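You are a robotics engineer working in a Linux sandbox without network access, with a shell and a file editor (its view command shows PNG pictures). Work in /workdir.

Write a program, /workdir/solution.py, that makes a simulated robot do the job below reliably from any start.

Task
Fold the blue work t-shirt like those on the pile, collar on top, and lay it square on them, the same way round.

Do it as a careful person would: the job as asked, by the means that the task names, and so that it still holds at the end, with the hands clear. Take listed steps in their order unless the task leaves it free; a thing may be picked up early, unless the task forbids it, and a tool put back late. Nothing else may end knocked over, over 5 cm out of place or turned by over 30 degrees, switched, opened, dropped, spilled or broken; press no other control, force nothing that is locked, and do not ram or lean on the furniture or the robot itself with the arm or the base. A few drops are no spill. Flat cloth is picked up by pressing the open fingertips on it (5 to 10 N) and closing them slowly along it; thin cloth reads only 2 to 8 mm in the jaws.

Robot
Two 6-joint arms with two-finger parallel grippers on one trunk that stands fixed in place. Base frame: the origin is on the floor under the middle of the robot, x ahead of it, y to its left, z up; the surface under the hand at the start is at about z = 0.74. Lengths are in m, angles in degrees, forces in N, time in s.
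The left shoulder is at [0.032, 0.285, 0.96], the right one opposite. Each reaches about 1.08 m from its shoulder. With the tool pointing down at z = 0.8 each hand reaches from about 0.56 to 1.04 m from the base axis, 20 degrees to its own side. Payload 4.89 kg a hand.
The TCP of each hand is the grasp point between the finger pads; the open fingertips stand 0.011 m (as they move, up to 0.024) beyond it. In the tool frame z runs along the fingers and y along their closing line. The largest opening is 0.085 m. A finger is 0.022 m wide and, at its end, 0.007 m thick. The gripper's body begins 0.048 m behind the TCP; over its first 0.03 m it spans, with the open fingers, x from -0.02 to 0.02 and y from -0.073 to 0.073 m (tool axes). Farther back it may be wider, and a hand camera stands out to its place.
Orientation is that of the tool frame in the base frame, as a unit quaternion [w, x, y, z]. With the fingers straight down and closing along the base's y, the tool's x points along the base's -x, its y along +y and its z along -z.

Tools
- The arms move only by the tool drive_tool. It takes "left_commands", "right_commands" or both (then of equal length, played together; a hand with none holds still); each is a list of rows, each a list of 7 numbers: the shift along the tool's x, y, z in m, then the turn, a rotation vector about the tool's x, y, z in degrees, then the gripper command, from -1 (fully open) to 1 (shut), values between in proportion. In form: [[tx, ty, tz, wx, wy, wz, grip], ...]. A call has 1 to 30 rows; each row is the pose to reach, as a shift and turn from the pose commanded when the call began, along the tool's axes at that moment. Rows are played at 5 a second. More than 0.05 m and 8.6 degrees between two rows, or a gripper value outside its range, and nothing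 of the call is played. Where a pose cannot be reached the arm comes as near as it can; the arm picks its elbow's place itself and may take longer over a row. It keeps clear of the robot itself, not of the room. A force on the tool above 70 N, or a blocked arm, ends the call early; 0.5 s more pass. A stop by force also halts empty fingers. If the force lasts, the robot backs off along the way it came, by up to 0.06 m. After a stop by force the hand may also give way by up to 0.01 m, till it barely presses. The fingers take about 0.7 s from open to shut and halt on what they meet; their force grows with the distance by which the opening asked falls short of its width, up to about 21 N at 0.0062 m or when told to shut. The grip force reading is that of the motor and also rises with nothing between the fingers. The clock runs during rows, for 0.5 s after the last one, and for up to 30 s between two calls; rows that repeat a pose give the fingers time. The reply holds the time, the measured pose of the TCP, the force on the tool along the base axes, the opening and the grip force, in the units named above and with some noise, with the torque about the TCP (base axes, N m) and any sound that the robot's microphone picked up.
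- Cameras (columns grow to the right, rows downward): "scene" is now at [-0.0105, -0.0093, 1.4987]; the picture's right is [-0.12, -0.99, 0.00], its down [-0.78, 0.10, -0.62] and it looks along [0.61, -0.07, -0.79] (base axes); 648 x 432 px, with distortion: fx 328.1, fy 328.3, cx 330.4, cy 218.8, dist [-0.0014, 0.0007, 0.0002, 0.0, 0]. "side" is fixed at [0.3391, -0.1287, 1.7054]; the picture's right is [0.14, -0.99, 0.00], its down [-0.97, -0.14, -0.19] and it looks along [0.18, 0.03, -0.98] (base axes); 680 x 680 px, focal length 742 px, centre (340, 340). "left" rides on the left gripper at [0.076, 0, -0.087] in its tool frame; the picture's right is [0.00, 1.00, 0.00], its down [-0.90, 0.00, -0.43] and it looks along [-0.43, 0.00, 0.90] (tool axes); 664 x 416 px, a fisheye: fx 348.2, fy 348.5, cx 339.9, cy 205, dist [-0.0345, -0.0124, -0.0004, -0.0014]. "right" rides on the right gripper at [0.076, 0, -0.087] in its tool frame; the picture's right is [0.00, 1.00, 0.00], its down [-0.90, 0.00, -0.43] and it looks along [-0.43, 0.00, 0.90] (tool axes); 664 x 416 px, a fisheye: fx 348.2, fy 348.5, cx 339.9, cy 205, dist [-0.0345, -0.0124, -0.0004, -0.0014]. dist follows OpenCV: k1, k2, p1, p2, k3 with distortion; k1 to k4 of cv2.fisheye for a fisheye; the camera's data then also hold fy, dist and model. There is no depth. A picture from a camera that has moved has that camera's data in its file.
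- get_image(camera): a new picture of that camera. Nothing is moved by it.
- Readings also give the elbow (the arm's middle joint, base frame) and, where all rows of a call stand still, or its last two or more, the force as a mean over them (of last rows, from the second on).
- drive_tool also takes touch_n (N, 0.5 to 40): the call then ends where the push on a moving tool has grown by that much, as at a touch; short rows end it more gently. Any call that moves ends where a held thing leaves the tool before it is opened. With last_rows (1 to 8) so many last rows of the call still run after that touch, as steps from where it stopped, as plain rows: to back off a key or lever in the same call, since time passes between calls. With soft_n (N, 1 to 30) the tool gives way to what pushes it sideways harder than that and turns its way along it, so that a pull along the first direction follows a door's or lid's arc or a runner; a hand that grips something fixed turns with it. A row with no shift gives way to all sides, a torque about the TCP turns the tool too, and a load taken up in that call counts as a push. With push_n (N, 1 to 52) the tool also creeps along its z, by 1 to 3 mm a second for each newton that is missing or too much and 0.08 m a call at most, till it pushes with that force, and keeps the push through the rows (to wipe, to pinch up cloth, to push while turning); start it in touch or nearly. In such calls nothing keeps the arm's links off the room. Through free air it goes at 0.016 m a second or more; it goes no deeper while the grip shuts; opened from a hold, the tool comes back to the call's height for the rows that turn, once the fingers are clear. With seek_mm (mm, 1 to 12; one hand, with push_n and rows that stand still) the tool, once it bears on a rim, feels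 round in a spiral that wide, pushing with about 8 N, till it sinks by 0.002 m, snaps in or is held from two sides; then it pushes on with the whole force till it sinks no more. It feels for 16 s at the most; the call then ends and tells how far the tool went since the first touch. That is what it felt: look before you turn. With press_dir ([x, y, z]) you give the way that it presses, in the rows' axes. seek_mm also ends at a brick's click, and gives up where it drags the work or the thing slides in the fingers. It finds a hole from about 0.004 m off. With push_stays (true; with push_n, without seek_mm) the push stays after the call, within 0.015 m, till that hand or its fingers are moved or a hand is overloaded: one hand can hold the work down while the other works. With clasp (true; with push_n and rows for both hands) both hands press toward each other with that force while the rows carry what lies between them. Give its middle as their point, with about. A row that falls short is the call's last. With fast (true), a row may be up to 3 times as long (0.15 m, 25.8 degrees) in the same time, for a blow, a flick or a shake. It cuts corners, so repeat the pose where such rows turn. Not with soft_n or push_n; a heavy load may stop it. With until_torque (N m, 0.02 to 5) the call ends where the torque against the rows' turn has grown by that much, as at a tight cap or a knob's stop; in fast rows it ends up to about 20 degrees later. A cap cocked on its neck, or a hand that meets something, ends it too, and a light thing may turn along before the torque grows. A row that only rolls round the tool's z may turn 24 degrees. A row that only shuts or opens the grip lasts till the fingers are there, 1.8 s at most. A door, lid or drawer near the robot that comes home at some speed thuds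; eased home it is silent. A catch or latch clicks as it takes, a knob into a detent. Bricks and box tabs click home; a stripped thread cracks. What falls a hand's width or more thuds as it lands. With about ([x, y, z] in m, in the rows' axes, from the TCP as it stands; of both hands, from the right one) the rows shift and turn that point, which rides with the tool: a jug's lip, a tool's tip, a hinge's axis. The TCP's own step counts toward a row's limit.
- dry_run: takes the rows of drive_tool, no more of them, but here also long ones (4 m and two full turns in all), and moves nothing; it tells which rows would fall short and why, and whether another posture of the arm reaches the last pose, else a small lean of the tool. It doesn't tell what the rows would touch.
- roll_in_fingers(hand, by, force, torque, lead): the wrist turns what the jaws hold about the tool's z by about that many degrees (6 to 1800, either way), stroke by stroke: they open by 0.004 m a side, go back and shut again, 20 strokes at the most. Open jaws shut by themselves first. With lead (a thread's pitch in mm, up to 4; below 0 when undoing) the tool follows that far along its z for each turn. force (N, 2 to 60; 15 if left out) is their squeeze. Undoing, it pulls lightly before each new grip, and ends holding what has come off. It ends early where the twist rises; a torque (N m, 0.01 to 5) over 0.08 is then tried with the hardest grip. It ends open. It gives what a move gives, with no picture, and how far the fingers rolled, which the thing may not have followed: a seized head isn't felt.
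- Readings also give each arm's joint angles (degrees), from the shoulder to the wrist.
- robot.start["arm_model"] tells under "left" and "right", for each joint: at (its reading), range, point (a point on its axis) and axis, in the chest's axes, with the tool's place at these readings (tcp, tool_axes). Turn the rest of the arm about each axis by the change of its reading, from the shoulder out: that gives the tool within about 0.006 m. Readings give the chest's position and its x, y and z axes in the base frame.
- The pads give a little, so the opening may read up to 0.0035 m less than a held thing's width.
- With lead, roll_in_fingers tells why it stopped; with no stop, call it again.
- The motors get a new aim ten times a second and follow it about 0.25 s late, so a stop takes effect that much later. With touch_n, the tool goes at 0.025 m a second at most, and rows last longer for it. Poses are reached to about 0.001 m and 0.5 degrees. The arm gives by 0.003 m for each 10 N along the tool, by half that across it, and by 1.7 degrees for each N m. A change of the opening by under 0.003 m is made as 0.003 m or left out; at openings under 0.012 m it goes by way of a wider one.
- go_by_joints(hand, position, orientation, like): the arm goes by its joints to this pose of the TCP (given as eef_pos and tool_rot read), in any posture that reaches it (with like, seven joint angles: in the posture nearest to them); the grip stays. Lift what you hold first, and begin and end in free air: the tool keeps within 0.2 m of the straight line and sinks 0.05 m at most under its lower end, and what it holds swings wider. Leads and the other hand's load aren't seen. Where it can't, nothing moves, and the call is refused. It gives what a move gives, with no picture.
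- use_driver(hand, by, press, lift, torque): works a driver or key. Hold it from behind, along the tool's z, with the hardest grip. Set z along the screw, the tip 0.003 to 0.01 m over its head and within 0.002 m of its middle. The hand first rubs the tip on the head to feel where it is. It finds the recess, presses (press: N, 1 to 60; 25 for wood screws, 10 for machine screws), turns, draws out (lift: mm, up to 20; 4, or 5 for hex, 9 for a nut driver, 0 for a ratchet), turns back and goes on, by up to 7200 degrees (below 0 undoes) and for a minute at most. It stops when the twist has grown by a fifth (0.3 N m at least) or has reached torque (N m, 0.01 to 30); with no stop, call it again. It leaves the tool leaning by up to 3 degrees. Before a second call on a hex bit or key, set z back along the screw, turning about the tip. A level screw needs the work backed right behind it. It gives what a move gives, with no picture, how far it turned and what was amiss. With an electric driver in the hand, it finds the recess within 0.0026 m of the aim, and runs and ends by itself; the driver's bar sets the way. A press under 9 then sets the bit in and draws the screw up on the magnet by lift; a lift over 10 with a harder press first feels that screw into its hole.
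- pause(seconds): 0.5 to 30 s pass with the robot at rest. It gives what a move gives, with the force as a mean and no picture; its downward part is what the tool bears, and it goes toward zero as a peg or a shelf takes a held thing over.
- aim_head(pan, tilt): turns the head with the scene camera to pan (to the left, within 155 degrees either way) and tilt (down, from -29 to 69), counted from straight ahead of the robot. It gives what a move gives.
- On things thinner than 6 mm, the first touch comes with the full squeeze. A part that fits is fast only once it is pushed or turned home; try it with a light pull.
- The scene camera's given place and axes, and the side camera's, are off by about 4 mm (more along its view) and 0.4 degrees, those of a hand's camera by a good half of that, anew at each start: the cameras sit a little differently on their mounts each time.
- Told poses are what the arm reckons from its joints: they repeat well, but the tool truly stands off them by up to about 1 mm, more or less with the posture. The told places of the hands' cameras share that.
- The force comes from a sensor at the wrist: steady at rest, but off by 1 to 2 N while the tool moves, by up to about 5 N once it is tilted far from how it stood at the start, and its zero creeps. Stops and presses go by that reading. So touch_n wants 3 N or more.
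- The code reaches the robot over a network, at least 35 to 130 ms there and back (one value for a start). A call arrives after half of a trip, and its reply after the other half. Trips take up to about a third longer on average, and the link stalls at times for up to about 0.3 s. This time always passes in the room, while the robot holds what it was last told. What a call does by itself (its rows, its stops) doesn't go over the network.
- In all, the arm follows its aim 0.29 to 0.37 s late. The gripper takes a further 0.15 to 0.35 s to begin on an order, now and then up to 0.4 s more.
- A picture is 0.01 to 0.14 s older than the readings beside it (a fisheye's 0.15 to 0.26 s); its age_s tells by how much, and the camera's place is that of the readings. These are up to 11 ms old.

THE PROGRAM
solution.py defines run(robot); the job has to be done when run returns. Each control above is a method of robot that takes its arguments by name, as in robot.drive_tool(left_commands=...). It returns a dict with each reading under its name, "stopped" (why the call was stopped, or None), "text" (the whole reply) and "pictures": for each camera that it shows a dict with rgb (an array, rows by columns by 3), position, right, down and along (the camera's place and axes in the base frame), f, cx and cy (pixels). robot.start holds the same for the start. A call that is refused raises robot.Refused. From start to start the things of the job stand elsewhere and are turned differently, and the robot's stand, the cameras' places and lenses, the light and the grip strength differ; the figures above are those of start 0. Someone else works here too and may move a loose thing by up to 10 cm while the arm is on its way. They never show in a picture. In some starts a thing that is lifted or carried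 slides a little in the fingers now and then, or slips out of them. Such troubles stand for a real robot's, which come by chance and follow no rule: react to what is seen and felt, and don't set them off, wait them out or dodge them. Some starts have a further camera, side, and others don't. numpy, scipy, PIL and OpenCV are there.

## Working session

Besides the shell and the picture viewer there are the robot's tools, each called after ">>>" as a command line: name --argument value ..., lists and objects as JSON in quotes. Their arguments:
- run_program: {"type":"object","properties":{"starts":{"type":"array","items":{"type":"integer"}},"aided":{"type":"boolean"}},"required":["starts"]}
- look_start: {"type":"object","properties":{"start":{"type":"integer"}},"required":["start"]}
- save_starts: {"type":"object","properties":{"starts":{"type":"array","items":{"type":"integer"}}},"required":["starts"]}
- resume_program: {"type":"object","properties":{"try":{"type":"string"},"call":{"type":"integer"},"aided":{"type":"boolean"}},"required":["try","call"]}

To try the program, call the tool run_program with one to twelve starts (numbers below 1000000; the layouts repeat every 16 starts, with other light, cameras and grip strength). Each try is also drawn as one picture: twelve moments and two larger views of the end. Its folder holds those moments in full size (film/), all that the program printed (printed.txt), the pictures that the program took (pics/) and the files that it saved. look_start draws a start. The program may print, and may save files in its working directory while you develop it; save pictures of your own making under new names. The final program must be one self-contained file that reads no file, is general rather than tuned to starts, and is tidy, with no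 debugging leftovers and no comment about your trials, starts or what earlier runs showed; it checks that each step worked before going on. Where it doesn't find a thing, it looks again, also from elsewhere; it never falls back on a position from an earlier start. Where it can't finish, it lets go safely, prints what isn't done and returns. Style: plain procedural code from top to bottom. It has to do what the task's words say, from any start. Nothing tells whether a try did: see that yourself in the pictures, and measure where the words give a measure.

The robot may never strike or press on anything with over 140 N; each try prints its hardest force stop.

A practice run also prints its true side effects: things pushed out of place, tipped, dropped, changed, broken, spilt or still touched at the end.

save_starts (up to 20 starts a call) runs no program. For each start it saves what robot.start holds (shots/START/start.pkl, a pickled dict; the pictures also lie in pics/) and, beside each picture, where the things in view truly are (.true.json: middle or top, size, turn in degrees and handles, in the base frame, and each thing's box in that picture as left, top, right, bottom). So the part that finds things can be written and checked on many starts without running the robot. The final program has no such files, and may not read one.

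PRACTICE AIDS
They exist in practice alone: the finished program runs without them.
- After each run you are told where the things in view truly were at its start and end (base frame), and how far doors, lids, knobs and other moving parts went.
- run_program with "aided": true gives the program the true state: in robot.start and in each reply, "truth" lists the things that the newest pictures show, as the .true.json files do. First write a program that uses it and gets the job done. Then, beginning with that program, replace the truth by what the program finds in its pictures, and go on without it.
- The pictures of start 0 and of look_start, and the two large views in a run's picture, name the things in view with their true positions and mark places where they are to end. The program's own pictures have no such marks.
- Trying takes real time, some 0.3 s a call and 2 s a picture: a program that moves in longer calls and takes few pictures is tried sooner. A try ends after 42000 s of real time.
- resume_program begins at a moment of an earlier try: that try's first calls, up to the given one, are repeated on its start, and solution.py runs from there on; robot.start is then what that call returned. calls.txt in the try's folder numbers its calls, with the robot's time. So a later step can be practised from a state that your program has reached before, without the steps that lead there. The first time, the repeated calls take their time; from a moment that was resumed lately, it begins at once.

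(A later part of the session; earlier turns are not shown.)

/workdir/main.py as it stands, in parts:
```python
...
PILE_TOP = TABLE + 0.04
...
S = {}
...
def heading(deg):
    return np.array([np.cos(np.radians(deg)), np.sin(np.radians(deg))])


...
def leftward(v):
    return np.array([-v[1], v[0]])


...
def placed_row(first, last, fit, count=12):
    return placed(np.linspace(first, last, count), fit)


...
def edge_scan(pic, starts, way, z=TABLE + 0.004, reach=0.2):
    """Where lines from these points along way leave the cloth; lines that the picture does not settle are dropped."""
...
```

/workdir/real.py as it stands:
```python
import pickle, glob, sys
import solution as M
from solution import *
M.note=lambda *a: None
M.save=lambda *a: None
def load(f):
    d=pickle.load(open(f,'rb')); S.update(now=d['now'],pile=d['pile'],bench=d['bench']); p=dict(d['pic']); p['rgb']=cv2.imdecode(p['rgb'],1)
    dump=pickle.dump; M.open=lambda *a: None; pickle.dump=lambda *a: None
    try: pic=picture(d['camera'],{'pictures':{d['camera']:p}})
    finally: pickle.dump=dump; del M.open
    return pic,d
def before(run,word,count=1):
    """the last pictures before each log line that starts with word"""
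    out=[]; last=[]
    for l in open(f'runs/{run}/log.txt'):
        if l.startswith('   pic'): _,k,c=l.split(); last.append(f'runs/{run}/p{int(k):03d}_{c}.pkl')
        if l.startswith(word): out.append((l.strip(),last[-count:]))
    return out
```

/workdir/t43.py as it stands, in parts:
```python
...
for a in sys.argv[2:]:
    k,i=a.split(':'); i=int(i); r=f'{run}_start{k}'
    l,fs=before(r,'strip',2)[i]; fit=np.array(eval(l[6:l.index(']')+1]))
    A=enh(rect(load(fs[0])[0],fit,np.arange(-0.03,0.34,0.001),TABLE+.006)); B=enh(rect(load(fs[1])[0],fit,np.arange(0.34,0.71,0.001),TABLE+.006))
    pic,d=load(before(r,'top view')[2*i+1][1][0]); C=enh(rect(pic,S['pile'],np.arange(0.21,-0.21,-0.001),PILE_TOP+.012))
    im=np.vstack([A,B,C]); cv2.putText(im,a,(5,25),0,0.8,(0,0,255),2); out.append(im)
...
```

View /workdir/v/a.png

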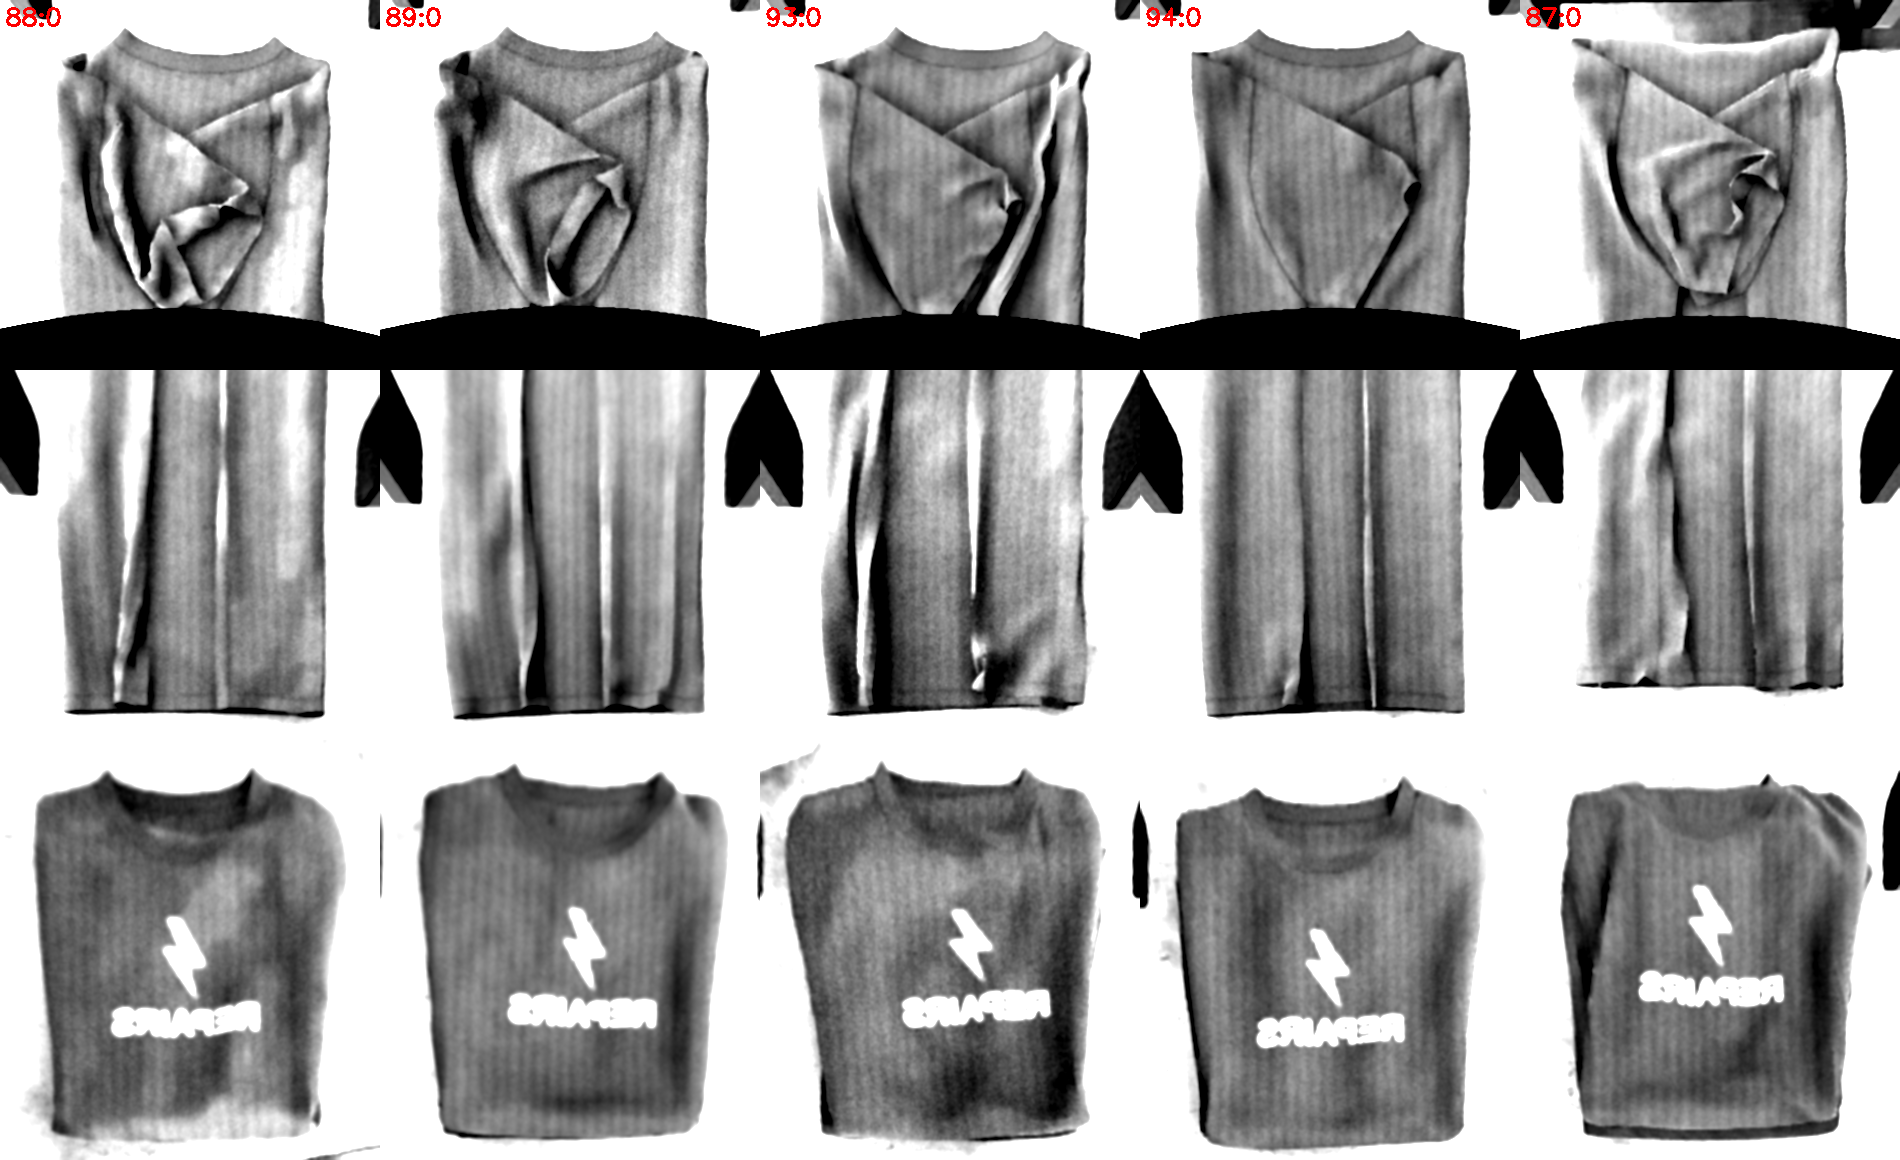

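View /workdir/v/b.png

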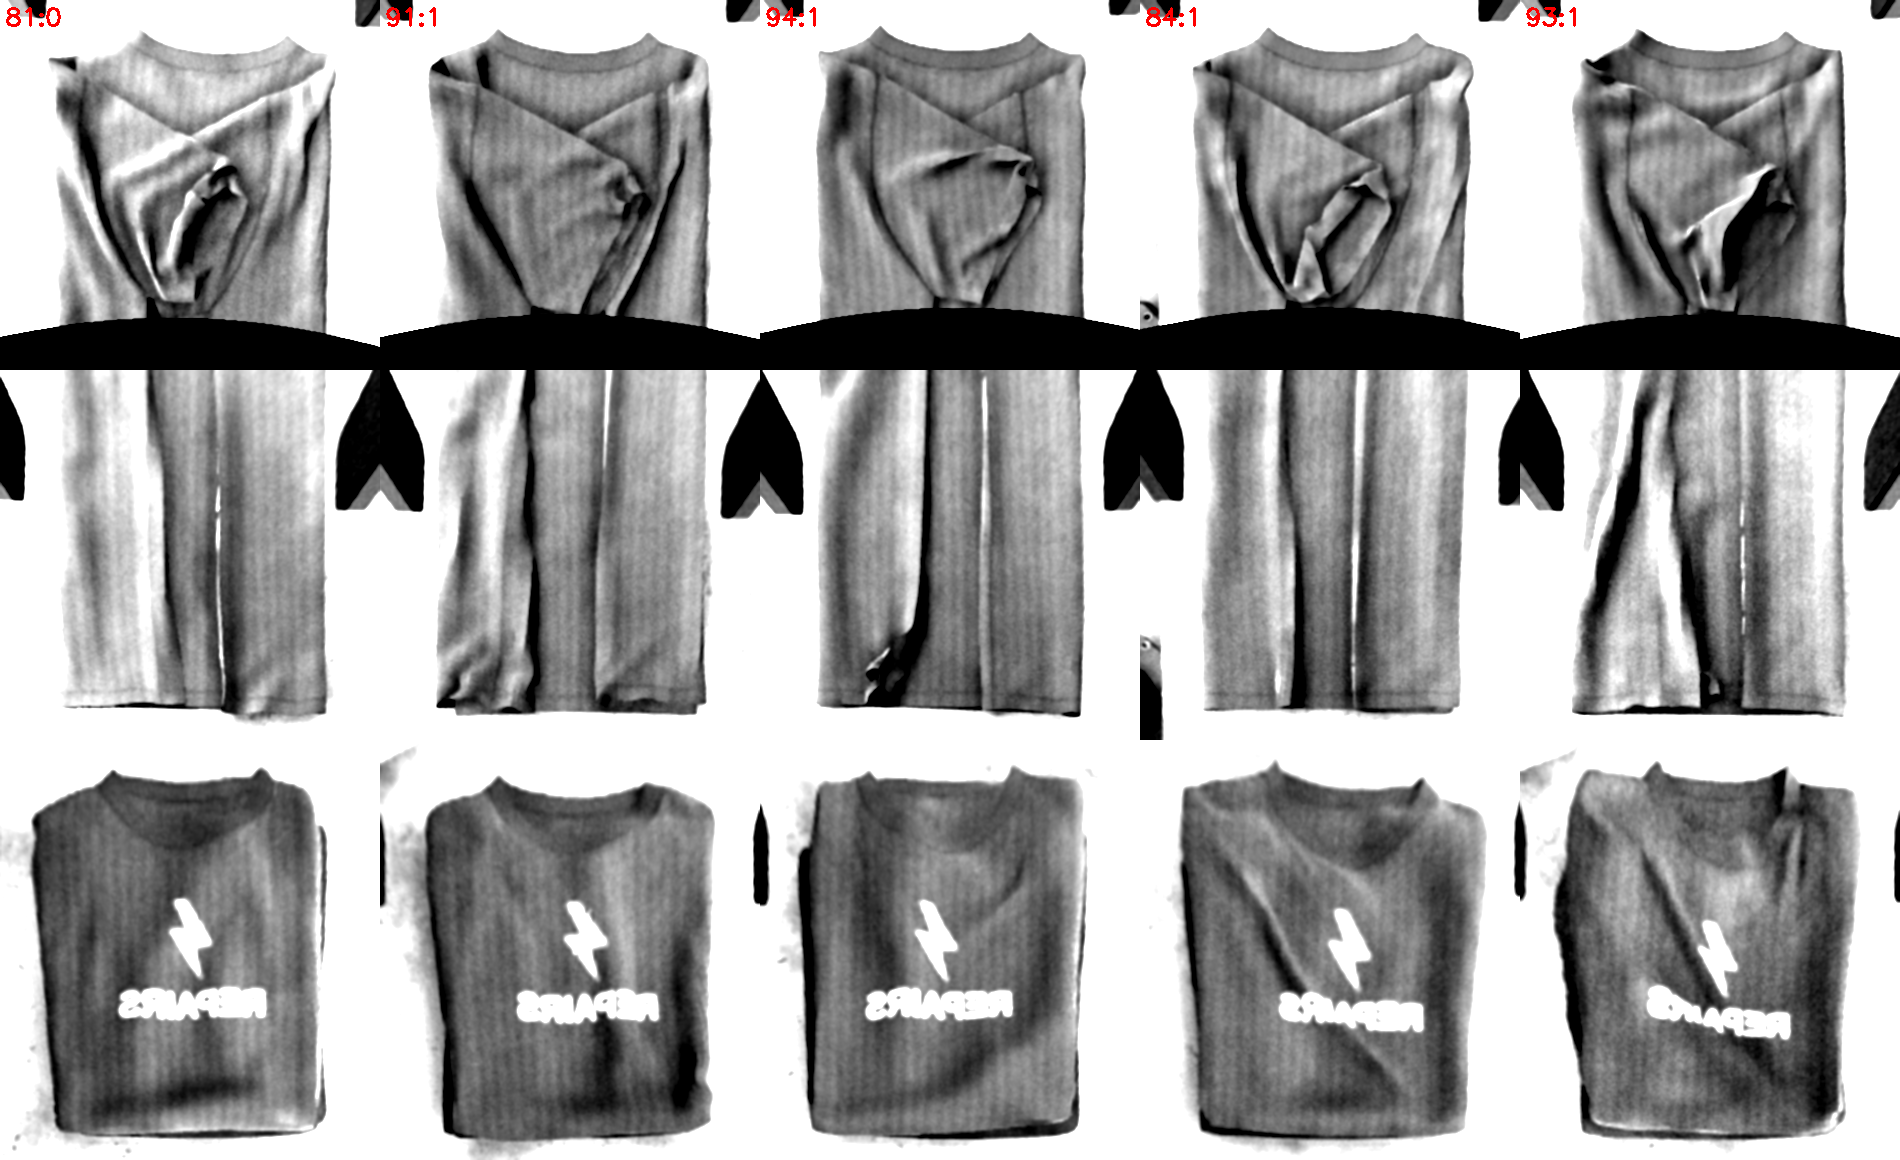

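```bash
cd /workdir && export OMP_NUM_THREADS=1 OPENBLAS_NUM_THREADS=1 && cat > t44.py <<'EOF'
# t44.py RUN STARTS : half widths of strip (about the collar's middle) and stack
import sys
from real import *
run=sys.argv[1]; rows_=[]
f=lambda a:' '.join('%4.0f'%(1000*x) for x in a)
for k in sys.argv[2:]:
  r=f'{run}_start{k}'; tops=before(r,'top view')[1::2]
  for i,(l,fs) in enumerate(before(r,'strip',2)):
    fit=np.array(eval(l[6:l.index(']')+1])); A,B=load(fs[0])[0],load(fs[1]); tr=B[1]['truth']; B=B[0]; ax=heading(fit[2]); lw=leftward(ax)
    neck=(np.array(tr['neck'][:2])-fit[:2])@lw if tr else 0
    def half(al,s):
        e=edge_scan(A if al<0.3 else B,placed_row([.03*s,al-.02],[.03*s,al+.02],fit),s*lw)
        return abs(np.median((e-fit[:2])@lw)-neck) if len(e) else np.nan
    als=(.07,.15,.24,.4,.62)
    far=[half(a,1) for a in als]; near=[half(a,-1) for a in als]
    if i>=len(tops): print(k,i,'far',f(far),'near',f(near)); continue
    pic,d=load(tops[i][1][0]); P=S['pile']; lp=leftward(heading(P[2]))
    def side(al,s):
        e=edge_scan(pic,placed_row([.03*s,al-.02],[.03*s,al+.02],P),s*lp,PILE_TOP+.01); return abs(np.median((e-P[:2])@lp))
    L=[side(a,1) for a in (.11,.04,-.05,-.14)]; R=[side(a,-1) for a in (.11,.04,-.05,-.14)]
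    nk=(np.array(d['truth']['neck'][:2])-P[:2])@lp if tr else 0
    print(k,i,'far',f(far),'near',f(near),'| L',f(L),'R',f(R),'neck',f([nk]),'| W',f(np.add(L,R)),'| gain',f([L[0]-nk-far[0],R[0]+nk-near[0],L[1]+R[1]-far[1]-near[1]]))
    rows_.append(far+near+L+R+[nk])
m=np.nanmean(rows_,0); s=np.nanstd(rows_,0)
for v in (m,s): print('    ','far',f(v[:5]),'near',f(v[5:10]),'| L',f(v[10:14]),'R',f(v[14:18]),'neck',f(v[18:]))
EOF
python3 t44.py 035 81 83 84 85 86 87 88 89 91 92 93 94; grep -h "^near fold" runs/035*/log.txt
```

```text
81 0 far  123  123  119  nan  119 near  158  156  152  nan  150 | L  132  136  132  136 R  nan  153  145  137 neck   -2 | W  nan  289  277  273 | gain   11  nan   10
83 0 far  145  144  141  nan  136 near  134  137  137  134  126 | L  125  135  131  131 R  nan  162  158  153 neck  -49 | W  nan  298  289  284 | gain   29  nan   17
83 1 far  119  126  123  nan  121 near  146  150  150  nan  142 | L  136  136  132  132 R  nan  161  158  155 neck  -12 | W  nan  297  290  287 | gain   29  nan   21
84 0 far  134  133  131  nan  132 near  135  136  135  nan  132 | L  133  142  138  137 R  nan  161  148  136 neck  -29 | W  nan  303  286  273 | gain   29  nan   34
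84 1 far  128  129  125  nan  122 near  149  146  145  nan  139 | L  nan  153  144  139 R  nan  145  135  133 neck   20 | W  nan  298  279  272 | gain  nan  nan   23
85 0 far  133  131  126  nan  130 near  137  140  143  nan  134 | L  140  134  130  134 R  nan  150  142  137 neck  -21 | W  nan  284  272  271 | gain   27  nan   13
85 1 far  127  126  121  nan  125 near  145  147  149  nan  145 | L  nan  142  131  135 R  nan  148  142  131 neck   -1 | W  nan  290  273  266 | gain  nan  nan   16
86 0 far  126  123  121  117  118 near  159  160  157  nan  152 | L  nan  144  140  143 R  nan  143  136  130 neck   -1 | W  nan  286  276  273 | gain  nan  nan    4
87 0 far  132  138  138  nan  135 near  138  134  130  135  134 | L  nan  150  139  132 R  nan  148  138  132 neck  -15 | W  nan  298  278  264 | gain  nan  nan   25
88 0 far  133  133  127  130  129 near  143  145  147  nan  139 | L  nan  151  140  132 R  nan  152  145  137 neck   -9 | W  nan  303  285  269 | gain  nan  nan   26
88 1 far  153  153  144  144  153 near  125  121  126  nan  123 | L  132  135  133  135 R  nan  153  145  133 neck  -36 | W  nan  288  278  268 | gain   15  nan   14
89 0 far  128  130  128  nan  126 near  143  142  142  nan  135 | L  nan  152  142  135 R  nan  145  139  132 neck   12 | W  nan  297  280  267 | gain  nan  nan   25
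89 1 far  124  127  126  nan  126 near  141  140  141  nan  138 | L  nan  144  137  134 R  nan  141  136  136 neck   -7 | W  nan  285  273  270 | gain  nan  nan   18
91 0 far  132  133  128  126  129 near  148  144  140  nan  143 | L  143  140  137  135 R  nan  153  140  128 neck   -1 | W  nan  294  277  263 | gain   12  nan   17
91 1 far  134  135  133  nan  130 near  147  143  138  nan  141 | L  nan  144  140  142 R  nan  139  130  128 neck    4 | W  nan  283  270  269 | gain  nan  nan    5
92 0 far  126  129  126  130  131 near  136  136  136  nan  136 | L  135  138  132  130 R  nan  145  140  135 neck    1 | W  nan  283  272  265 | gain    7  nan   18
93 0 far  117  121  118  116  121 near  153  152  150  nan  148 | L  nan  151  140  135 R  nan  154  139  129 neck    3 | W  nan  306  279  264 | gain  nan  nan   33
93 1 far  136  138  137  nan  139 near  137  134  130  125  138 | L  nan  146  137  134 R  nan  155  143  129 neck   11 | W  nan  301  280  263 | gain  nan  nan   29
94 0 far  138  137  132  nan  133 near  141  137  137  nan  132 | L  nan  152  142  136 R  nan  150  142  130 neck   -2 | W  nan  302  284  266 | gain  nan  nan   27
94 1 far  130  132  130  128  129 near  134  138  136  nan  136 | L  134  136  131  129 R  136  148  145  142 neck  -12 | W  270  284  276  271 | gain   16  -10   14
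     far  131  132  129  127  129 near  142  142  141  131  138 | L  134  143  136  135 R  136  150  142  135 neck   -7
     far    8    7    7    9    8 near    8    9    8    4    7 | L    5    6    4    3 R    0    6    7    7 neck   16
near fold [0.448, 0.297] -92.008 short 0.015 -0.044
near fold [0.558, 0.189] -89.61 short -0.003 -0.016
near fold [0.536, 0.187] -91.672 short -0.009 -0.017
near fold [0.506, 0.194] -88.991 short -0.014 -0.01
near fold [0.516, 0.222] -90.271 short -0.004 -0.007
near fold [0.452, 0.115] -91.175 short -0.005 0.006
near fold [0.447, 0.162] -88.652 short -0.014 0.002
near fold [0.46, 0.266] -91.339 short 0.027 -0.009
near fold [0.466, 0.072] -91.997 short 0.01 -0.031
near fold [0.475, 0.143] -89.898 short -0.001 0.015
near fold [0.492, 0.157] -89.97 short 0.05 0.035
near fold [0.464, 0.087] -91.1 short 0.014 -0.006
near fold [0.463, 0.081] -89.665 short 0.01 -0.003
near fold [0.457, 0.159] -91.262 short 0.022 -0.012
near fold [0.459, 0.202] -92.239 short 0.021 -0.023
near fold [0.452, 0.131] -89.526 short -0.028 0.006
near fold [0.449, 0.174] -90.449 short 0.021 0.012
near fold [0.452, 0.173] -91.727 short -0.008 -0.038
near fold [0.472, 0.091] -89.542 short 0.003 0.004
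near fold [0.473, 0.084] -88.266 short -0.005 -0.01
numpy/_core/fromnumeric.py:3860: RuntimeWarning: Mean of empty slice.
  return _methods._mean(a, axis=axis, dtype=dtype,
numpy/_core/_methods.py:144: RuntimeWarning: invalid value encountered in scalar divide
  ret = ret.dtype.type(ret / rcount)
```

```bash
cd /workdir && grep -n -B14 -A12 "the force on the t" runs/035_start81/log.txt | grep -v truth | cut -c1-330; echo; awk '/^t=39[0-9]/{p=1} /^t=43/{p=0} p' runs/035_start86/log.txt | grep -v truth | cut -c1-330
```

```text
29-t=20.8 n=1 real=14 | l [0.42 0.62 1.05] F[-0.2, 0.3, 0.0] w=0.0452 | r [0.55  0.201 1.56 ] F[1.6, 0.4, 2.0] w=0.0027
31-   pic 10 scene
32-hanging 0.776 0 0.0
33-t=25.4 n=12 real=63 | l [0.42 0.62 1.05] F[-0.5, 0.2, 0.6] w=0.0452 | r [0.551 0.    1.296] F[-0.4, 0.8, 0.0] w=0.0023
35-   pic 11 scene
36-t=29.5 n=9 real=53 | l [0.56  0.314 0.882] F[-0.4, 0.2, 0.2] w=0.0452 | r [0.552 0.    1.296] F[-0.6, 0.3, -0.8] w=0.0023
38-   pic 12 left
39-target left [0.56, 0.315] [0.0, -1.0] 0.1 -> [0.65, 0.313] [-0.119, -0.993]
40-t=31.6 n=6 real=41 | l [0.648 0.295 0.765] F[0.1, 0.5, 10.1] w=0.041 | r [0.552 0.    1.296] F[0.0, -0.6, -1.6] w=0.0023
41-t=33.2 n=2 real=50 | l [0.649 0.295 0.767] F[0.7, 0.8, 16.3] w=0.0062 | r [0.551 0.    1.296] F[-0.1, -0.7, -1.1] w=0.0023
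42-t=36.9 n=15 real=112 | l [0.502 0.644 1.396] F[-0.7, -1.1, -0.6] w=0.0047 | r [ 0.5   -0.047  1.4  ] F[-0.4, 1.3, -0.9] w=0.0027
43:   >> stopped in row 2 (right hand): the force on the tool changed by as much as was asked; the commanded pose now lies on the row's line, as far along as the tool got
44-t=39.1 n=4 real=60 | l [0.502 0.671 1.397] F[-0.6, -3.5, -0.5] w=0.0047 | r [ 0.5   -0.072  1.4  ] F[-0.2, 4.0, 0.4] w=0.0031
46-   pic 13 scene
47-hanging 0.376 0 0.743
48-t=44.7 n=18 real=130 | l [0.744 0.762 0.873] F[-1.3, -3.6, 0.2] w=0.0047 | r [0.745 0.023 0.873] F[0.6, 4.1, -1.0] w=0.0031
50-   pic 14 scene
51-t=47.7 n=1 real=50 | l [0.744 0.763 0.874] F[-0.7, -0.3, -0.2] w=0.0047 | r [0.746 0.021 0.872] F[-0.1, 0.8, 0.8] w=0.0449
52-t=50.1 n=8 real=77 | l [0.744 0.763 0.874] F[-0.9, -0.2, 0.1] w=0.0047 | r [0.451 0.325 0.88 ] F[-0.3, -0.1, 0.4] w=0.0449
54-   pic 15 right
55-target right [0.451, 0.324] [1.0, 0.0] 0.1 -> [0.451, 0.342] [1.0, -0.0]
56-t=52.0 n=5 real=62 | l [0.744 0.763 0.874] F[-0.4, 0.3, -0.5] w=0.0047 | r [0.47  0.343 0.765] F[-1.4, -0.7, 7.1] w=0.0402
57-t=53.8 n=2 real=56 | l [0.744 0.763 0.874] F[-0.2, 0.4, -0.4] w=0.0047 | r [0.47  0.343 0.767] F[0.0, 0.2, 10.6] w=0.0031
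58-t=57.0 n=12 real=107 | l [0.5   0.491 1.398] F[0.0, -0.3, -0.7] w=0.0047 | r [ 0.504 -0.006  1.394] F[0.3, -0.3, -0.8] w=0.0023
59:   >> stopped in row 4 (right hand): the force on the tool changed by as much as was asked; the commanded pose now lies on the row's line, as far along as the tool got
60-t=60.4 n=9 real=84 | l [0.5   0.549 1.399] F[-0.2, -2.3, -0.9] w=0.0047 | r [ 0.503 -0.062  1.396] F[0.4, 2.3, -0.1] w=0.0027
62-   pic 16 scene
63-hanging 0.44 0 0.611
64-t=66.0 n=18 real=80 | l [0.809 0.625 0.889] F[-0.7, -1.4, 1.0] w=0.0047 | r [0.81  0.027 0.889] F[-0.3, 2.4, 0.7] w=0.0027
66-   pic 17 scene
67-t=68.9 n=1 real=28 | l [0.81  0.626 0.888] F[0.0, -0.1, 0.1] w=0.0449 | r [0.81  0.027 0.887] F[0.0, 0.7, 0.1] w=0.0023
68-t=71.6 n=10 real=37 | l [0.45  0.154 0.882] F[0.2, 0.0, 0.1] w=0.0449 | r [0.81  0.026 0.887] F[-1.3, 0.3, -0.7] w=0.0023
70-   pic 18 left
71-target left [0.451, 0.155] [1.0, 0.0] 0.1 -> [0.447, 0.138] [0.969, 0.246]
72-t=73.5 n=5 real=26 | l [0.465 0.142 0.765] F[-1.5, 0.5, 9.1] w=0.0402 | r [0.81  0.026 0.887] F[0.3, 0.1, -0.4] w=0.0023
73-t=75.4 n=2 real=33 | l [0.465 0.143 0.766] F[0.2, 0.2, 12.0] w=0.0035 | r [0.81  0.026 0.887] F[0.1, 0.1, -0.3] w=0.0023
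74-t=78.5 n=12 real=49 | l [0.504 0.406 1.394] F[-0.5, -0.8, -0.1] w=0.0035 | r [ 0.501 -0.006  1.401] F[0.1, 1.1, 0.3] w=0.0023
75:   >> stopped in row 2 (right hand): the force on the tool changed by as much as was asked; the commanded pose now lies on the row's line, as far along as the tool got
76-t=80.2 n=11 real=22 | l [0.503 0.422 1.395] F[0.2, -3.6, -0.2] w=0.0035 | r [ 0.502 -0.021  1.401] F[0.5, 2.7, -0.4] w=0.0027
78-   pic 19 scene
79-hanging 0.696 0 0.443
80-t=86.2 n=20 real=67 | l [0.899 0.54  1.103] F[0.1, -1.6, 0.7] w=0.0035 | r [0.899 0.11  1.101] F[0.1, 2.0, 3.7] w=0.0023
82-   pic 20 scene
83-t=89.4 n=5 real=40 | l [0.852 0.532 0.819] F[-0.6, -0.1, 0.1] w=0.0035 | r [0.851 0.121 0.82 ] F[0.3, 1.3, 0.0] w=0.0023
84-t=91.5 n=1 real=52 | l [0.852 0.533 0.819] F[0.0, 0.0, 0.3] w=0.0456 | r [0.85  0.121 0.82 ] F[0.5, 0.3, 1.0] w=0.0023
85-t=92.7 n=2 real=30 | l [0.792 0.532 0.9  ] F[0.0, -0.2, 0.9] w=0.0456 | r [0.83  0.021 0.851] F[0.6, 0.4, 0.5] w=0.0023
86-t=95.1 n=8 real=50 | l [0.579 0.15  0.884] F[-0.2, 0.4, 0.1] w=0.0456 | r [0.83  0.021 0.85 ] F[-0.3, 0.8, -0.2] w=0.0023
--
113-t=131.6 n=14 real=86 | l [0.549 0.32  1.554] F[0.7, 0.3, -0.3] w=0.0023 | r [ 0.419 -0.4    1.05 ] F[-0.1, 0.8, -0.5] w=0.0452
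115-   pic 26 scene
116-hanging 0.76 0 0.0
117-t=135.9 n=11 real=70 | l [0.552 0.519 1.279] F[0.2, 0.0, 0.6] w=0.0023 | r [ 0.419 -0.401  1.05 ] F[0.4, 0.1, -0.1] w=0.0452
119-   pic 27 scene
120-t=140.2 n=10 real=77 | l [0.552 0.519 1.279] F[0.0, 0.1, -0.2] w=0.0023 | r [0.611 0.168 0.881] F[0.5, -0.2, -0.3] w=0.0452
122-   pic 28 right
123-target right [0.613, 0.168] [0.0, 1.0] 0.1 -> [0.614, 0.161] [-0.21, 0.978]
124-t=142.0 n=5 real=47 | l [0.552 0.519 1.279] F[0.0, -0.2, -0.1] w=0.0023 | r [0.611 0.179 0.767] F[-0.7, -0.7, 10.2] w=0.041
125-t=143.7 n=2 real=53 | l [0.552 0.519 1.279] F[-0.2, 0.0, -0.3] w=0.0023 | r [0.611 0.179 0.769] F[0.4, 0.0, 17.1] w=0.0074
126-t=147.2 n=14 real=100 | l [0.5   0.64  1.401] F[0.2, -1.5, -0.4] w=0.0023 | r [ 0.502 -0.036  1.394] F[1.0, 1.1, 0.3] w=0.0066
127:   >> stopped in row 3 (right hand): the force on the tool changed by as much as was asked; the commanded pose now lies on the row's line, as far along as the tool got
128-t=149.5 n=5 real=60 | l [0.501 0.67  1.401] F[0.0, -3.6, -0.1] w=0.0023 | r [ 0.502 -0.068  1.395] F[0.2, 3.8, 0.8] w=0.007
130-   pic 29 scene
131-hanging 0.392 0 0.738
132-t=155.2 n=18 real=141 | l [0.762 0.751 0.877] F[0.0, -3.0, 0.9] w=0.0023 | r [0.762 0.02  0.879] F[-0.8, 3.6, 1.1] w=0.0066
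134-   pic 30 scene
135-t=158.2 n=1 real=50 | l [0.763 0.752 0.877] F[-0.5, -0.2, 0.8] w=0.0452 | r [0.762 0.021 0.877] F[0.0, 0.6, -0.7] w=0.0066
136-t=161.0 n=11 real=84 | l [0.466 0.164 0.879] F[-0.5, 0.3, 0.3] w=0.0452 | r [0.762 0.021 0.877] F[0.9, 0.4, 0.3] w=0.0066
138-   pic 31 left
139-target left [0.465, 0.164] [1.0, 0.0] 0.1 -> [0.451, 0.136] [0.998, 0.065]
140-t=162.9 n=5 real=53 | l [0.469 0.136 0.765] F[-2.4, 1.0, 11.3] w=0.041 | r [0.762 0.02  0.877] F[-0.5, 0.8, -0.4] w=0.0066
141-t=163.9 n=2 real=34 | l [0.47  0.137 0.766] F[0.3, -1.1, 13.6] w=0.0121 | r [0.762 0.02  0.877] F[-0.3, 1.2, -0.3] w=0.0066
142-t=167.2 n=12 real=99 | l [0.502 0.343 1.395] F[0.0, -0.2, -0.2] w=0.0047 | r [ 0.499 -0.004  1.399] F[0.2, 0.2, -0.4] w=0.0066
143:   >> stopped in row 3 (right hand): the force on the tool changed by as much as was asked; the commanded pose now lies on the row's line, as far along as the tool got
144-t=169.9 n=13 real=74 | l [0.502 0.387 1.396] F[-0.3, -2.5, -0.6] w=0.0051 | r [ 0.5   -0.048  1.398] F[0.3, 3.5, 0.1] w=0.0066
146-   pic 32 scene
147-hanging 0.644 0 0.435
148-t=176.0 n=20 real=129 | l [0.9   0.538 1.044] F[-0.2, -1.6, 0.9] w=0.0047 | r [0.899 0.114 1.042] F[1.0, 2.2, 2.2] w=0.0066
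150-   pic 33 scene
151-t=178.9 n=1 real=46 | l [0.9   0.538 1.042] F[-0.3, -0.2, 0.1] w=0.0043 | r [0.9   0.114 1.042] F[1.4, 0.5, 1.9] w=0.0449
152-t=181.2 n=8 real=54 | l [0.9   0.538 1.042] F[0.2, -0.1, -0.3] w=0.0043 | r [0.49  0.277 0.884] F[0.2, 0.5, -0.7] w=0.0445
154-   pic 34 right
155-target right [0.484, 0.278] [1.0, 0.0] 0.1 -> [0.483, 0.269] [0.951, 0.31]
156-t=183.1 n=5 real=42 | l [0.9   0.539 1.043] F[0.0, 0.2, 0.0] w=0.0043 | r [0.504 0.276 0.766] F[-1.9, -0.6, 6.2] w=0.041
157-t=184.7 n=2 real=45 | l [0.9   0.539 1.043] F[0.2, 0.1, -0.3] w=0.0043 | r [0.505 0.275 0.768] F[0.4, 1.9, 9.5] w=0.0039
158-t=188.1 n=13 real=93 | l [0.498 0.626 1.397] F[0.2, -0.3, 0.2] w=0.0047 | r [ 0.504 -0.024  1.396] F[-0.3, 1.1, 0.5] w=0.0039
159:   >> stopped in row 3 (right hand): the force on the tool changed by as much as was asked; the commanded pose now lies on the row's line, as far along as the tool got
160-t=190.5 n=5 real=74 | l [0.499 0.659 1.398] F[-0.1, -3.3, 0.4] w=0.0051 | r [ 0.503 -0.058  1.396] F[-0.5, 3.7, 0.3] w=0.0039
162-   pic 35 scene
163-hanging 0.508 0 0.718
164-t=195.9 n=17 real=117 | l [0.878 0.728 0.905] F[-0.3, -2.0, 1.2] w=0.0047 | r [0.881 0.022 0.909] F[-0.3, 3.3, 1.0] w=0.0039
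166-   pic 36 scene
167-hem? 0.333 0.002 0.009 [0.026, -1.0] right True
168-t=199.6 n=1 real=55 | l [0.878 0.729 0.904] F[0.1, 0.3, 0.2] w=0.0449 | r [0.881 0.022 0.906] F[0.2, 0.8, 1.0] w=0.0449
169-t=202.1 n=8 real=2 | l [0.489 0.579 0.88 ] F[-0.4, 0.1, 0.7] w=0.0449 | r [0.5   0.156 0.882] F[0.3, 0.2, 0.4] w=0.0449
171-   pic 37 left
173-   pic 38 right
174-target left [0.488, 0.578] [0.707, -0.707] 0.1 -> [0.516, 0.612] [0.656, -0.755]
175-target right [0.5, 0.155] [0.707, 0.707] 0.06 -> [0.498, 0.15] [0.702, 0.712]
176-t=204.1 n=5 real=21 | l [0.528 0.599 0.765] F[-0.5, 0.4, 7.9] w=0.0402 | r [0.511 0.164 0.765] F[0.4, -0.5, 6.2] w=0.0402
177-t=206.2 n=2 real=57 | l [0.529 0.599 0.766] F[-1.9, -2.0, 16.0] w=0.0035 | r [0.51  0.164 0.767] F[-0.8, 1.7, 10.4] w=0.0031
178-t=209.2 n=12 real=82 | l [0.5   0.425 1.394] F[-0.6, -0.9, -0.2] w=0.0035 | r [ 0.498 -0.002  1.396] F[0.3, 0.7, 0.0] w=0.0027
179:   >> stopped in row 2 (right hand): the force on the tool changed by as much as was asked; the commanded pose now lies on the row's line, as far along as the tool got
180-t=211.0 n=11 real=37 | l [0.501 0.445 1.395] F[-0.1, -2.4, 0.0] w=0.0035 | r [ 0.499 -0.02   1.396] F[1.1, 2.7, -0.4] w=0.0027
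182-   pic 39 scene
183-hanging 0.632 0 0.465
184-t=217.3 n=20 real=109 | l [0.899 0.554 1.026] F[0.1, -1.8, -0.1] w=0.0031 | r [0.899 0.099 1.026] F[1.4, 2.5, 1.5] w=0.0027
186-   pic 40 scene
187-hem? 0.373 0.011 0.042 [0.274, -0.962] left True
188-t=220.8 n=5 real=58 | l [0.769 0.544 0.82 ] F[0.1, -0.6, 1.0] w=0.0031 | r [0.769 0.11  0.82 ] F[-0.3, 1.2, -0.1] w=0.0027
189-t=222.3 n=1 real=38 | l [0.769 0.544 0.82 ] F[-0.3, 0.0, 0.8] w=0.0449 | r [0.769 0.11  0.821] F[-0.5, 0.5, 0.3] w=0.0027
190-t=224.2 n=2 real=54 | l [0.709 0.546 0.9  ] F[-0.1, 0.3, 0.4] w=0.0449 | r [0.749 0.01  0.849] F[-0.1, 0.7, -0.1] w=0.0027
191-t=227.4 n=8 real=97 | l [0.442 0.217 0.881] F[-0.6, 0.1, 0.3] w=0.0449 | r [0.749 0.01  0.849] F[-0.1, 0.5, -0.1] w=0.0027
--
290-t=336.7 n=14 real=85 | l [0.558 0.318 1.552] F[0.6, 0.8, -0.7] w=0.0047 | r [ 0.419 -0.4    1.05 ] F[0.2, 0.0, -0.5] w=0.0452
292-   pic 61 scene
293-hanging 0.688 0 0.0
294-t=340.9 n=11 real=52 | l [0.55  0.52  1.208] F[0.2, -0.5, -0.2] w=0.0047 | r [ 0.419 -0.4    1.05 ] F[0.1, 0.3, 0.4] w=0.0452
296-   pic 62 scene
297-t=345.3 n=10 real=58 | l [0.55  0.52  1.208] F[-0.1, 0.0, -0.7] w=0.0047 | r [0.547 0.163 0.879] F[-0.3, 0.5, -0.2] w=0.0452
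299-   pic 63 right
300-target right [0.546, 0.165] [0.0, 1.0] 0.1 -> [0.549, 0.152] [0.058, 0.998]
301-t=347.1 n=5 real=41 | l [0.55  0.52  1.208] F[-0.1, 0.0, -0.3] w=0.0047 | r [0.551 0.17  0.764] F[-0.7, -0.8, 6.9] w=0.0406
302-t=348.9 n=2 real=42 | l [0.55  0.52  1.208] F[0.2, 0.0, -0.4] w=0.0047 | r [0.551 0.17  0.766] F[0.3, -0.6, 10.3] w=0.0031
303-t=352.9 n=12 real=97 | l [0.499 0.602 1.4  ] F[0.0, -0.3, -1.0] w=0.0047 | r [ 0.504 -0.002  1.396] F[0.5, 0.9, -0.3] w=0.0031
304:   >> stopped in row 4 (right hand): the force on the tool changed by as much as was asked; the commanded pose now lies on the row's line, as far along as the tool got
305-t=356.1 n=6 real=68 | l [0.5   0.654 1.399] F[0.1, -2.7, -0.8] w=0.0047 | r [ 0.502 -0.055  1.398] F[0.5, 2.9, 0.2] w=0.0031
307-   pic 64 scene
308-hanging 0.396 0 0.71
309-t=361.7 n=18 real=112 | l [0.766 0.719 0.879] F[-0.4, -2.4, 0.4] w=0.0047 | r [0.765 0.024 0.878] F[0.3, 3.2, 0.5] w=0.0031
311-   pic 65 scene
312-t=364.7 n=1 real=37 | l [0.766 0.72  0.878] F[-0.4, 0.2, 0.2] w=0.0449 | r [0.766 0.024 0.877] F[-0.3, 0.4, -0.2] w=0.0031
313-t=367.1 n=9 real=57 | l [0.45  0.322 0.881] F[0.9, 0.0, 0.0] w=0.0449 | r [0.766 0.024 0.877] F[-0.1, 0.4, 0.6] w=0.0031
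315-   pic 66 left
316-target left [0.45, 0.322] [1.0, 0.0] 0.1 -> [0.444, 0.311] [0.979, 0.202]
317-t=368.9 n=5 real=49 | l [0.463 0.315 0.765] F[-2.6, 0.1, 12.1] w=0.0406 | r [0.766 0.024 0.877] F[0.0, 0.9, 0.0] w=0.0031
318-t=370.6 n=2 real=51 | l [0.462 0.314 0.767] F[0.5, 0.3, 4.9] w=0.0039 | r [0.765 0.024 0.877] F[-0.1, 0.4, -0.1] w=0.0031
319-t=373.6 n=11 real=92 | l [0.503 0.428 1.394] F[-0.2, -0.2, -0.1] w=0.0039 | r [ 0.501 -0.007  1.4  ] F[0.7, 0.7, 0.6] w=0.0031
320:   >> stopped in row 4 (right hand): the force on the tool changed by as much as was asked; the commanded pose now lies on the row's line, as far along as the tool got
321-t=377.0 n=11 real=91 | l [0.502 0.488 1.397] F[-0.2, -2.5, -0.4] w=0.0043 | r [ 0.501 -0.065  1.4  ] F[0.1, 3.8, -0.4] w=0.0031
323-   pic 67 scene
324-hanging 0.612 0 0.552
325-t=383.0 n=20 real=123 | l [0.899 0.596 1.006] F[-0.6, -1.9, 0.3] w=0.0043 | r [0.897 0.054 1.004] F[-0.5, 2.2, 2.2] w=0.0031
327-   pic 68 scene
328-t=386.0 n=1 real=44 | l [0.9   0.596 1.004] F[0.1, -0.2, 0.0] w=0.0039 | r [0.898 0.054 1.003] F[0.2, 1.0, 1.5] w=0.0456
329-t=388.7 n=10 real=76 | l [0.9   0.596 1.005] F[0.1, -0.3, 0.0] w=0.0039 | r [0.443 0.376 0.886] F[1.2, -0.3, 0.3] w=0.0456
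331-   pic 69 right
332-target right [0.433, 0.381] [1.0, 0.0] 0.1 -> [0.429, 0.373] [0.985, 0.172]
333-t=390.5 n=5 real=52 | l [0.9   0.596 1.004] F[-0.6, -0.3, -0.5] w=0.0039 | r [0.457 0.37  0.766] F[0.3, -0.1, 6.4] w=0.0406
334-t=391.6 n=2 real=30 | l [0.9   0.596 1.004] F[-0.5, 0.1, -0.3] w=0.0039 | r [0.457 0.369 0.768] F[0.6, 0.2, 1.9] w=0.007
335-t=395.3 n=14 real=114 | l [0.502 0.621 1.4  ] F[-0.1, -0.5, -0.9] w=0.0039 | r [ 0.502 -0.019  1.398] F[-0.5, 1.2, 0.1] w=0.0035
336:   >> stopped in row 3 (right hand): the force on the tool changed by as much as was asked; the commanded pose now lies on the row's line, as far along as the tool got
337-t=397.7 n=6 real=73 | l [0.501 0.654 1.401] F[0.0, -2.6, 0.0] w=0.0043 | r [ 0.5   -0.054  1.399] F[0.2, 3.0, -0.2] w=0.0035
339-   pic 70 scene
340-hanging 0.516 0 0.708
341-t=403.7 n=20 real=133 | l [0.887 0.722 0.908] F[-0.4, -1.9, 0.5] w=0.0043 | r [0.886 0.024 0.906] F[0.2, 1.7, 1.0] w=0.0035
343-   pic 71 scene
344-hem? 0.345 0.002 0.01 [0.008, -1.0] right True
345-t=406.8 n=1 real=46 | l [0.887 0.722 0.906] F[-0.4, -0.3, 0.1] w=0.0456 | r [0.887 0.024 0.905] F[-0.2, 0.5, 0.4] w=0.0452
346-t=409.2 n=8 real=16 | l [0.505 0.584 0.882] F[-0.4, 0.0, 0.3] w=0.0456 | r [0.508 0.149 0.882] F[0.5, 0.7, 0.8] w=0.0452
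348-   pic 72 left
350-   pic 73 right
351-target left [0.505, 0.584] [0.707, -0.707] 0.1 -> [0.499, 0.602] [0.774, -0.633]
352-target right [0.509, 0.149] [0.707, 0.707] 0.06 -> [0.515, 0.142] [0.705, 0.709]
353-t=411.2 n=5 real=24 | l [0.513 0.591 0.765] F[-1.4, -0.8, 8.2] w=0.041 | r [0.529 0.156 0.765] F[-1.0, -0.9, 6.7] w=0.0406
354-t=414.0 n=2 real=83 | l [0.514 0.591 0.766] F[-0.6, -1.9, 13.3] w=0.0039 | r [0.528 0.156 0.767] F[-1.8, 2.2, 11.3] w=0.0023
355-t=417.1 n=12 real=102 | l [0.501 0.431 1.395] F[0.3, -1.3, -0.5] w=0.0039 | r [ 0.503 -0.002  1.396] F[0.7, 0.4, 0.0] w=0.0023
356:   >> stopped in row 2 (right hand): the force on the tool changed by as much as was asked; the commanded pose now lies on the row's line, as far along as the tool got
357-t=418.9 n=11 real=54 | l [0.501 0.449 1.395] F[0.1, -3.6, -0.2] w=0.0043 | r [ 0.502 -0.021  1.396] F[0.3, 4.1, 0.0] w=0.0023
359-   pic 74 scene
360-hanging 0.624 0 0.471
361-t=424.9 n=20 real=137 | l [0.898 0.554 1.019] F[-0.6, -1.5, 1.5] w=0.0043 | r [0.898 0.096 1.019] F[0.1, 1.9, 2.1] w=0.0023
363-   pic 75 scene
364-hem? 0.433 0.011 0.048 [0.289, -0.957] left True
365-t=428.6 n=4 real=83 | l [0.77  0.545 0.82 ] F[0.5, -0.4, 0.4] w=0.0039 | r [0.768 0.105 0.82 ] F[0.4, 2.0, -0.1] w=0.0023
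366-t=431.4 n=1 real=86 | l [0.769 0.546 0.82 ] F[0.5, 0.2, 0.8] w=0.0452 | r [0.768 0.105 0.82 ] F[0.3, 1.1, -0.2] w=0.0023
367-t=433.3 n=2 real=59 | l [0.709 0.546 0.899] F[-0.3, -0.4, 0.5] w=0.0452 | r [0.749 0.006 0.849] F[0.7, 1.0, -0.6] w=0.0023
368-t=436.5 n=8 real=102 | l [0.444 0.204 0.88 ] F[-0.1, 0.5, 0.7] w=0.0452 | r [0.75  0.006 0.849] F[0.4, 0.8, 0.1] w=0.0023
--
405-t=481.9 n=7 real=26 | l [0.686 0.551 1.01 ] F[-0.3, -0.1, 0.0] w=0.085 | r [0.685 0.02  1.01 ] F[-0.1, 0.3, -0.5] w=0.085
407-   pic 83 left
409-   pic 84 right
410-side [0.804, 0.737, -91.053] guess [0.765, 0.74, -90.0] faults [0.286, 0.089, 0.207, -0.105, 0.68] face False 0.003
411-t=484.2 n=6 real=2 | l [0.428 0.572 0.882] F[0.2, -0.1, 1.1] w=0.0452 | r [0.552 0.063 0.882] F[0.5, 0.3, 0.1] w=0.0452
413-   pic 85 left
415-   pic 86 right
416-target left [0.429, 0.574] [1.0, -0.018] 0.06 -> [0.43, 0.575] [0.995, -0.102]
417-target right [0.552, 0.063] [0.72, 0.694] 0.04 -> [0.552, 0.064] [0.733, 0.68]
418-t=486.1 n=5 real=24 | l [0.45  0.574 0.766] F[-1.3, -1.1, 12.8] w=0.0304 | r [0.572 0.084 0.766] F[-0.5, -0.3, 6.5] w=0.0304
419:   >> stops so far: 1, the hardest at 75 N / stopped in row 5 (left hand): the force on the tool passed its limit at 75 N (the readings are from after the stop); the commanded pose is now the measured one
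420-t=488.8 n=5 real=93 | l [0.465 0.572 0.766] F[-0.7, -0.7, 8.1] w=0.0023 | r [0.588 0.083 0.767] F[-0.3, 0.4, 4.2] w=0.0023
421-   >> stops so far: 1, the hardest at 75 N
422-t=489.7 n=1 real=31 | l [0.465 0.572 0.766] F[-0.8, -0.4, 7.0] w=0.0023 | r [0.588 0.083 0.767] F[0.2, 0.8, 2.5] w=0.0023
423-slack [0.0, 0.016]
424-   >> stops so far: 1, the hardest at 75 N
425-t=491.9 n=7 real=75 | l [0.279 0.585 0.775] F[0.3, 0.0, 0.1] w=0.0023 | r [0.4   0.081 0.776] F[0.2, 1.0, -0.2] w=0.0023
427-   pic 87 scene
428-far fold [0.741, 0.418] -89.47 fit [0.616, 0.741, -91.053] flap 0.191 0.078
429-   >> stops so far: 1, the hardest at 75 N
430-t=497.7 n=18 real=163 | l [0.616 0.589 0.784] F[-1.1, 0.4, 0.1] w=0.0023 | r [0.526 0.081 0.785] F[-0.2, 0.7, -1.5] w=0.0023

t=392.6 n=11 real=98 | l [0.498 0.287 1.395] F[-0.4, 0.1, -0.9] w=0.0024 | r [ 0.499 -0.065  1.399] F[-0.2, -0.3, -0.3] w=0.0036
   >> stopped in row 4 (right hand): the force on the tool changed by as much as was asked; the commanded pose now lies on the row's line, as far along as the tool got
t=395.7 n=13 real=89 | l [0.499 0.334 1.396] F[0.1, -3.1, -0.5] w=0.0024 | r [ 0.498 -0.113  1.4  ] F[-0.3, 3.2, 0.0] w=0.0039
   pic 64 scene
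hanging 0.604 0 0.447
t=401.8 n=20 real=156 | l [0.955 0.481 0.947] F[0.0, -1.5, 0.1] w=0.0024 | r [0.956 0.044 0.946] F[-1.3, 2.4, 0.7] w=0.0036
   pic 65 scene
hem? 0.424 0.022 0.069 [0.196, -0.981] left True
t=405.1 n=1 real=66 | l [0.955 0.482 0.946] F[-0.4, -0.7, -0.2] w=0.0024 | r [0.956 0.044 0.945] F[-0.8, -0.5, 0.9] w=0.0453
t=407.7 n=9 real=74 | l [0.955 0.481 0.946] F[-0.7, -0.5, -0.2] w=0.0024 | r [0.46  0.285 0.884] F[0.1, 0.0, -0.1] w=0.0453
   pic 66 right
target right [0.445, 0.287] [1.0, 0.0] 0.1 -> [0.437, 0.274] [0.94, 0.341]
   >> right hand out of reach, approached as far as the arm can: row 5 (row 5: the arm would meet the other arm; short by 0.006 m and 7.0 degrees)
t=409.6 n=15 real=57 | l [0.955 0.482 0.946] F[-0.7, -0.2, -0.9] w=0.0024 | r [0.454 0.281 0.857] F[0.0, -0.7, 0.2] w=0.0399
   >> right hand out of reach, approached as far as the arm can: row 1 (row 1: the arm would meet the other arm; short by 0.012 m and 8.0 degrees)
t=410.6 n=8 real=32 | l [0.955 0.482 0.946] F[-0.9, -0.1, -0.8] w=0.0024 | r [0.454 0.281 0.857] F[-0.3, -0.8, 0.1] w=0.0399
travel (0, 5) -0.012
t=412.5 n=5 real=52 | l [0.955 0.482 0.946] F[-0.6, -0.4, -0.5] w=0.0024 | r [0.458 0.283 0.883] F[-0.2, -0.2, -0.3] w=0.0453
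   pic 67 right
target right [0.445, 0.287] [1.0, 0.0] 0.1 -> [0.436, 0.27] [0.93, 0.367]
   >> right hand out of reach, approached as far as the arm can: row 6 (row 6: the arm would meet the other arm; short by 0.003 m and 3.0 degrees)
t=414.7 n=15 real=69 | l [0.955 0.482 0.946] F[-0.6, -0.4, -0.6] w=0.0024 | r [0.456 0.278 0.848] F[-0.2, -0.6, -0.1] w=0.0399
   >> right hand out of reach, approached as far as the arm can: row 1 (row 1: the arm would meet the other arm; short by 0.012 m and 7.0 degrees)
t=415.7 n=7 real=28 | l [0.955 0.482 0.946] F[-0.8, -0.2, -0.5] w=0.0024 | r [0.455 0.278 0.847] F[-0.1, -0.9, 0.3] w=0.0399
travel (0, 5) -0.009
t=417.8 n=6 real=68 | l [0.955 0.482 0.946] F[-0.5, -0.3, -0.4] w=0.0024 | r [0.458 0.284 0.884] F[-0.2, -0.4, 0.1] w=0.0453
   pic 68 right
target right [0.445, 0.287] [1.0, 0.0] 0.1 -> [0.435, 0.269] [0.92, 0.393]
   >> right hand out of reach, approached as far as the arm can: row 5 (row 5: the arm would meet the other arm; short by 0.006 m and 6.0 degrees)
t=419.7 n=14 real=55 | l [0.955 0.482 0.946] F[-0.7, -0.2, -0.4] w=0.0024 | r [0.456 0.279 0.854] F[-0.2, -0.4, 0.0] w=0.0399
   >> right hand out of reach, approached as far as the arm can: row 1 (row 1: the arm would meet the other arm; short by 0.013 m and 8.0 degrees)
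t=420.7 n=7 real=27 | l [0.955 0.482 0.946] F[-0.5, -0.2, -0.4] w=0.0024 | r [0.456 0.279 0.854] F[-0.4, -0.3, 0.3] w=0.0399
travel (0, 5) -0.013
t=423.7 n=11 real=94 | l [0.955 0.481 0.946] F[-0.6, 0.0, -0.5] w=0.0024 | r [ 0.421 -0.4    1.05 ] F[0.1, -0.3, 0.3] w=0.0453
t=427.3 n=14 real=99 | l [0.55  0.321 1.56 ] F[-1.2, -0.1, -2.4] w=0.0024 | r [ 0.42 -0.4   1.05] F[0.4, -0.6, 0.6] w=0.0453
   pic 69 scene
hanging 0.868 0 0.0
```

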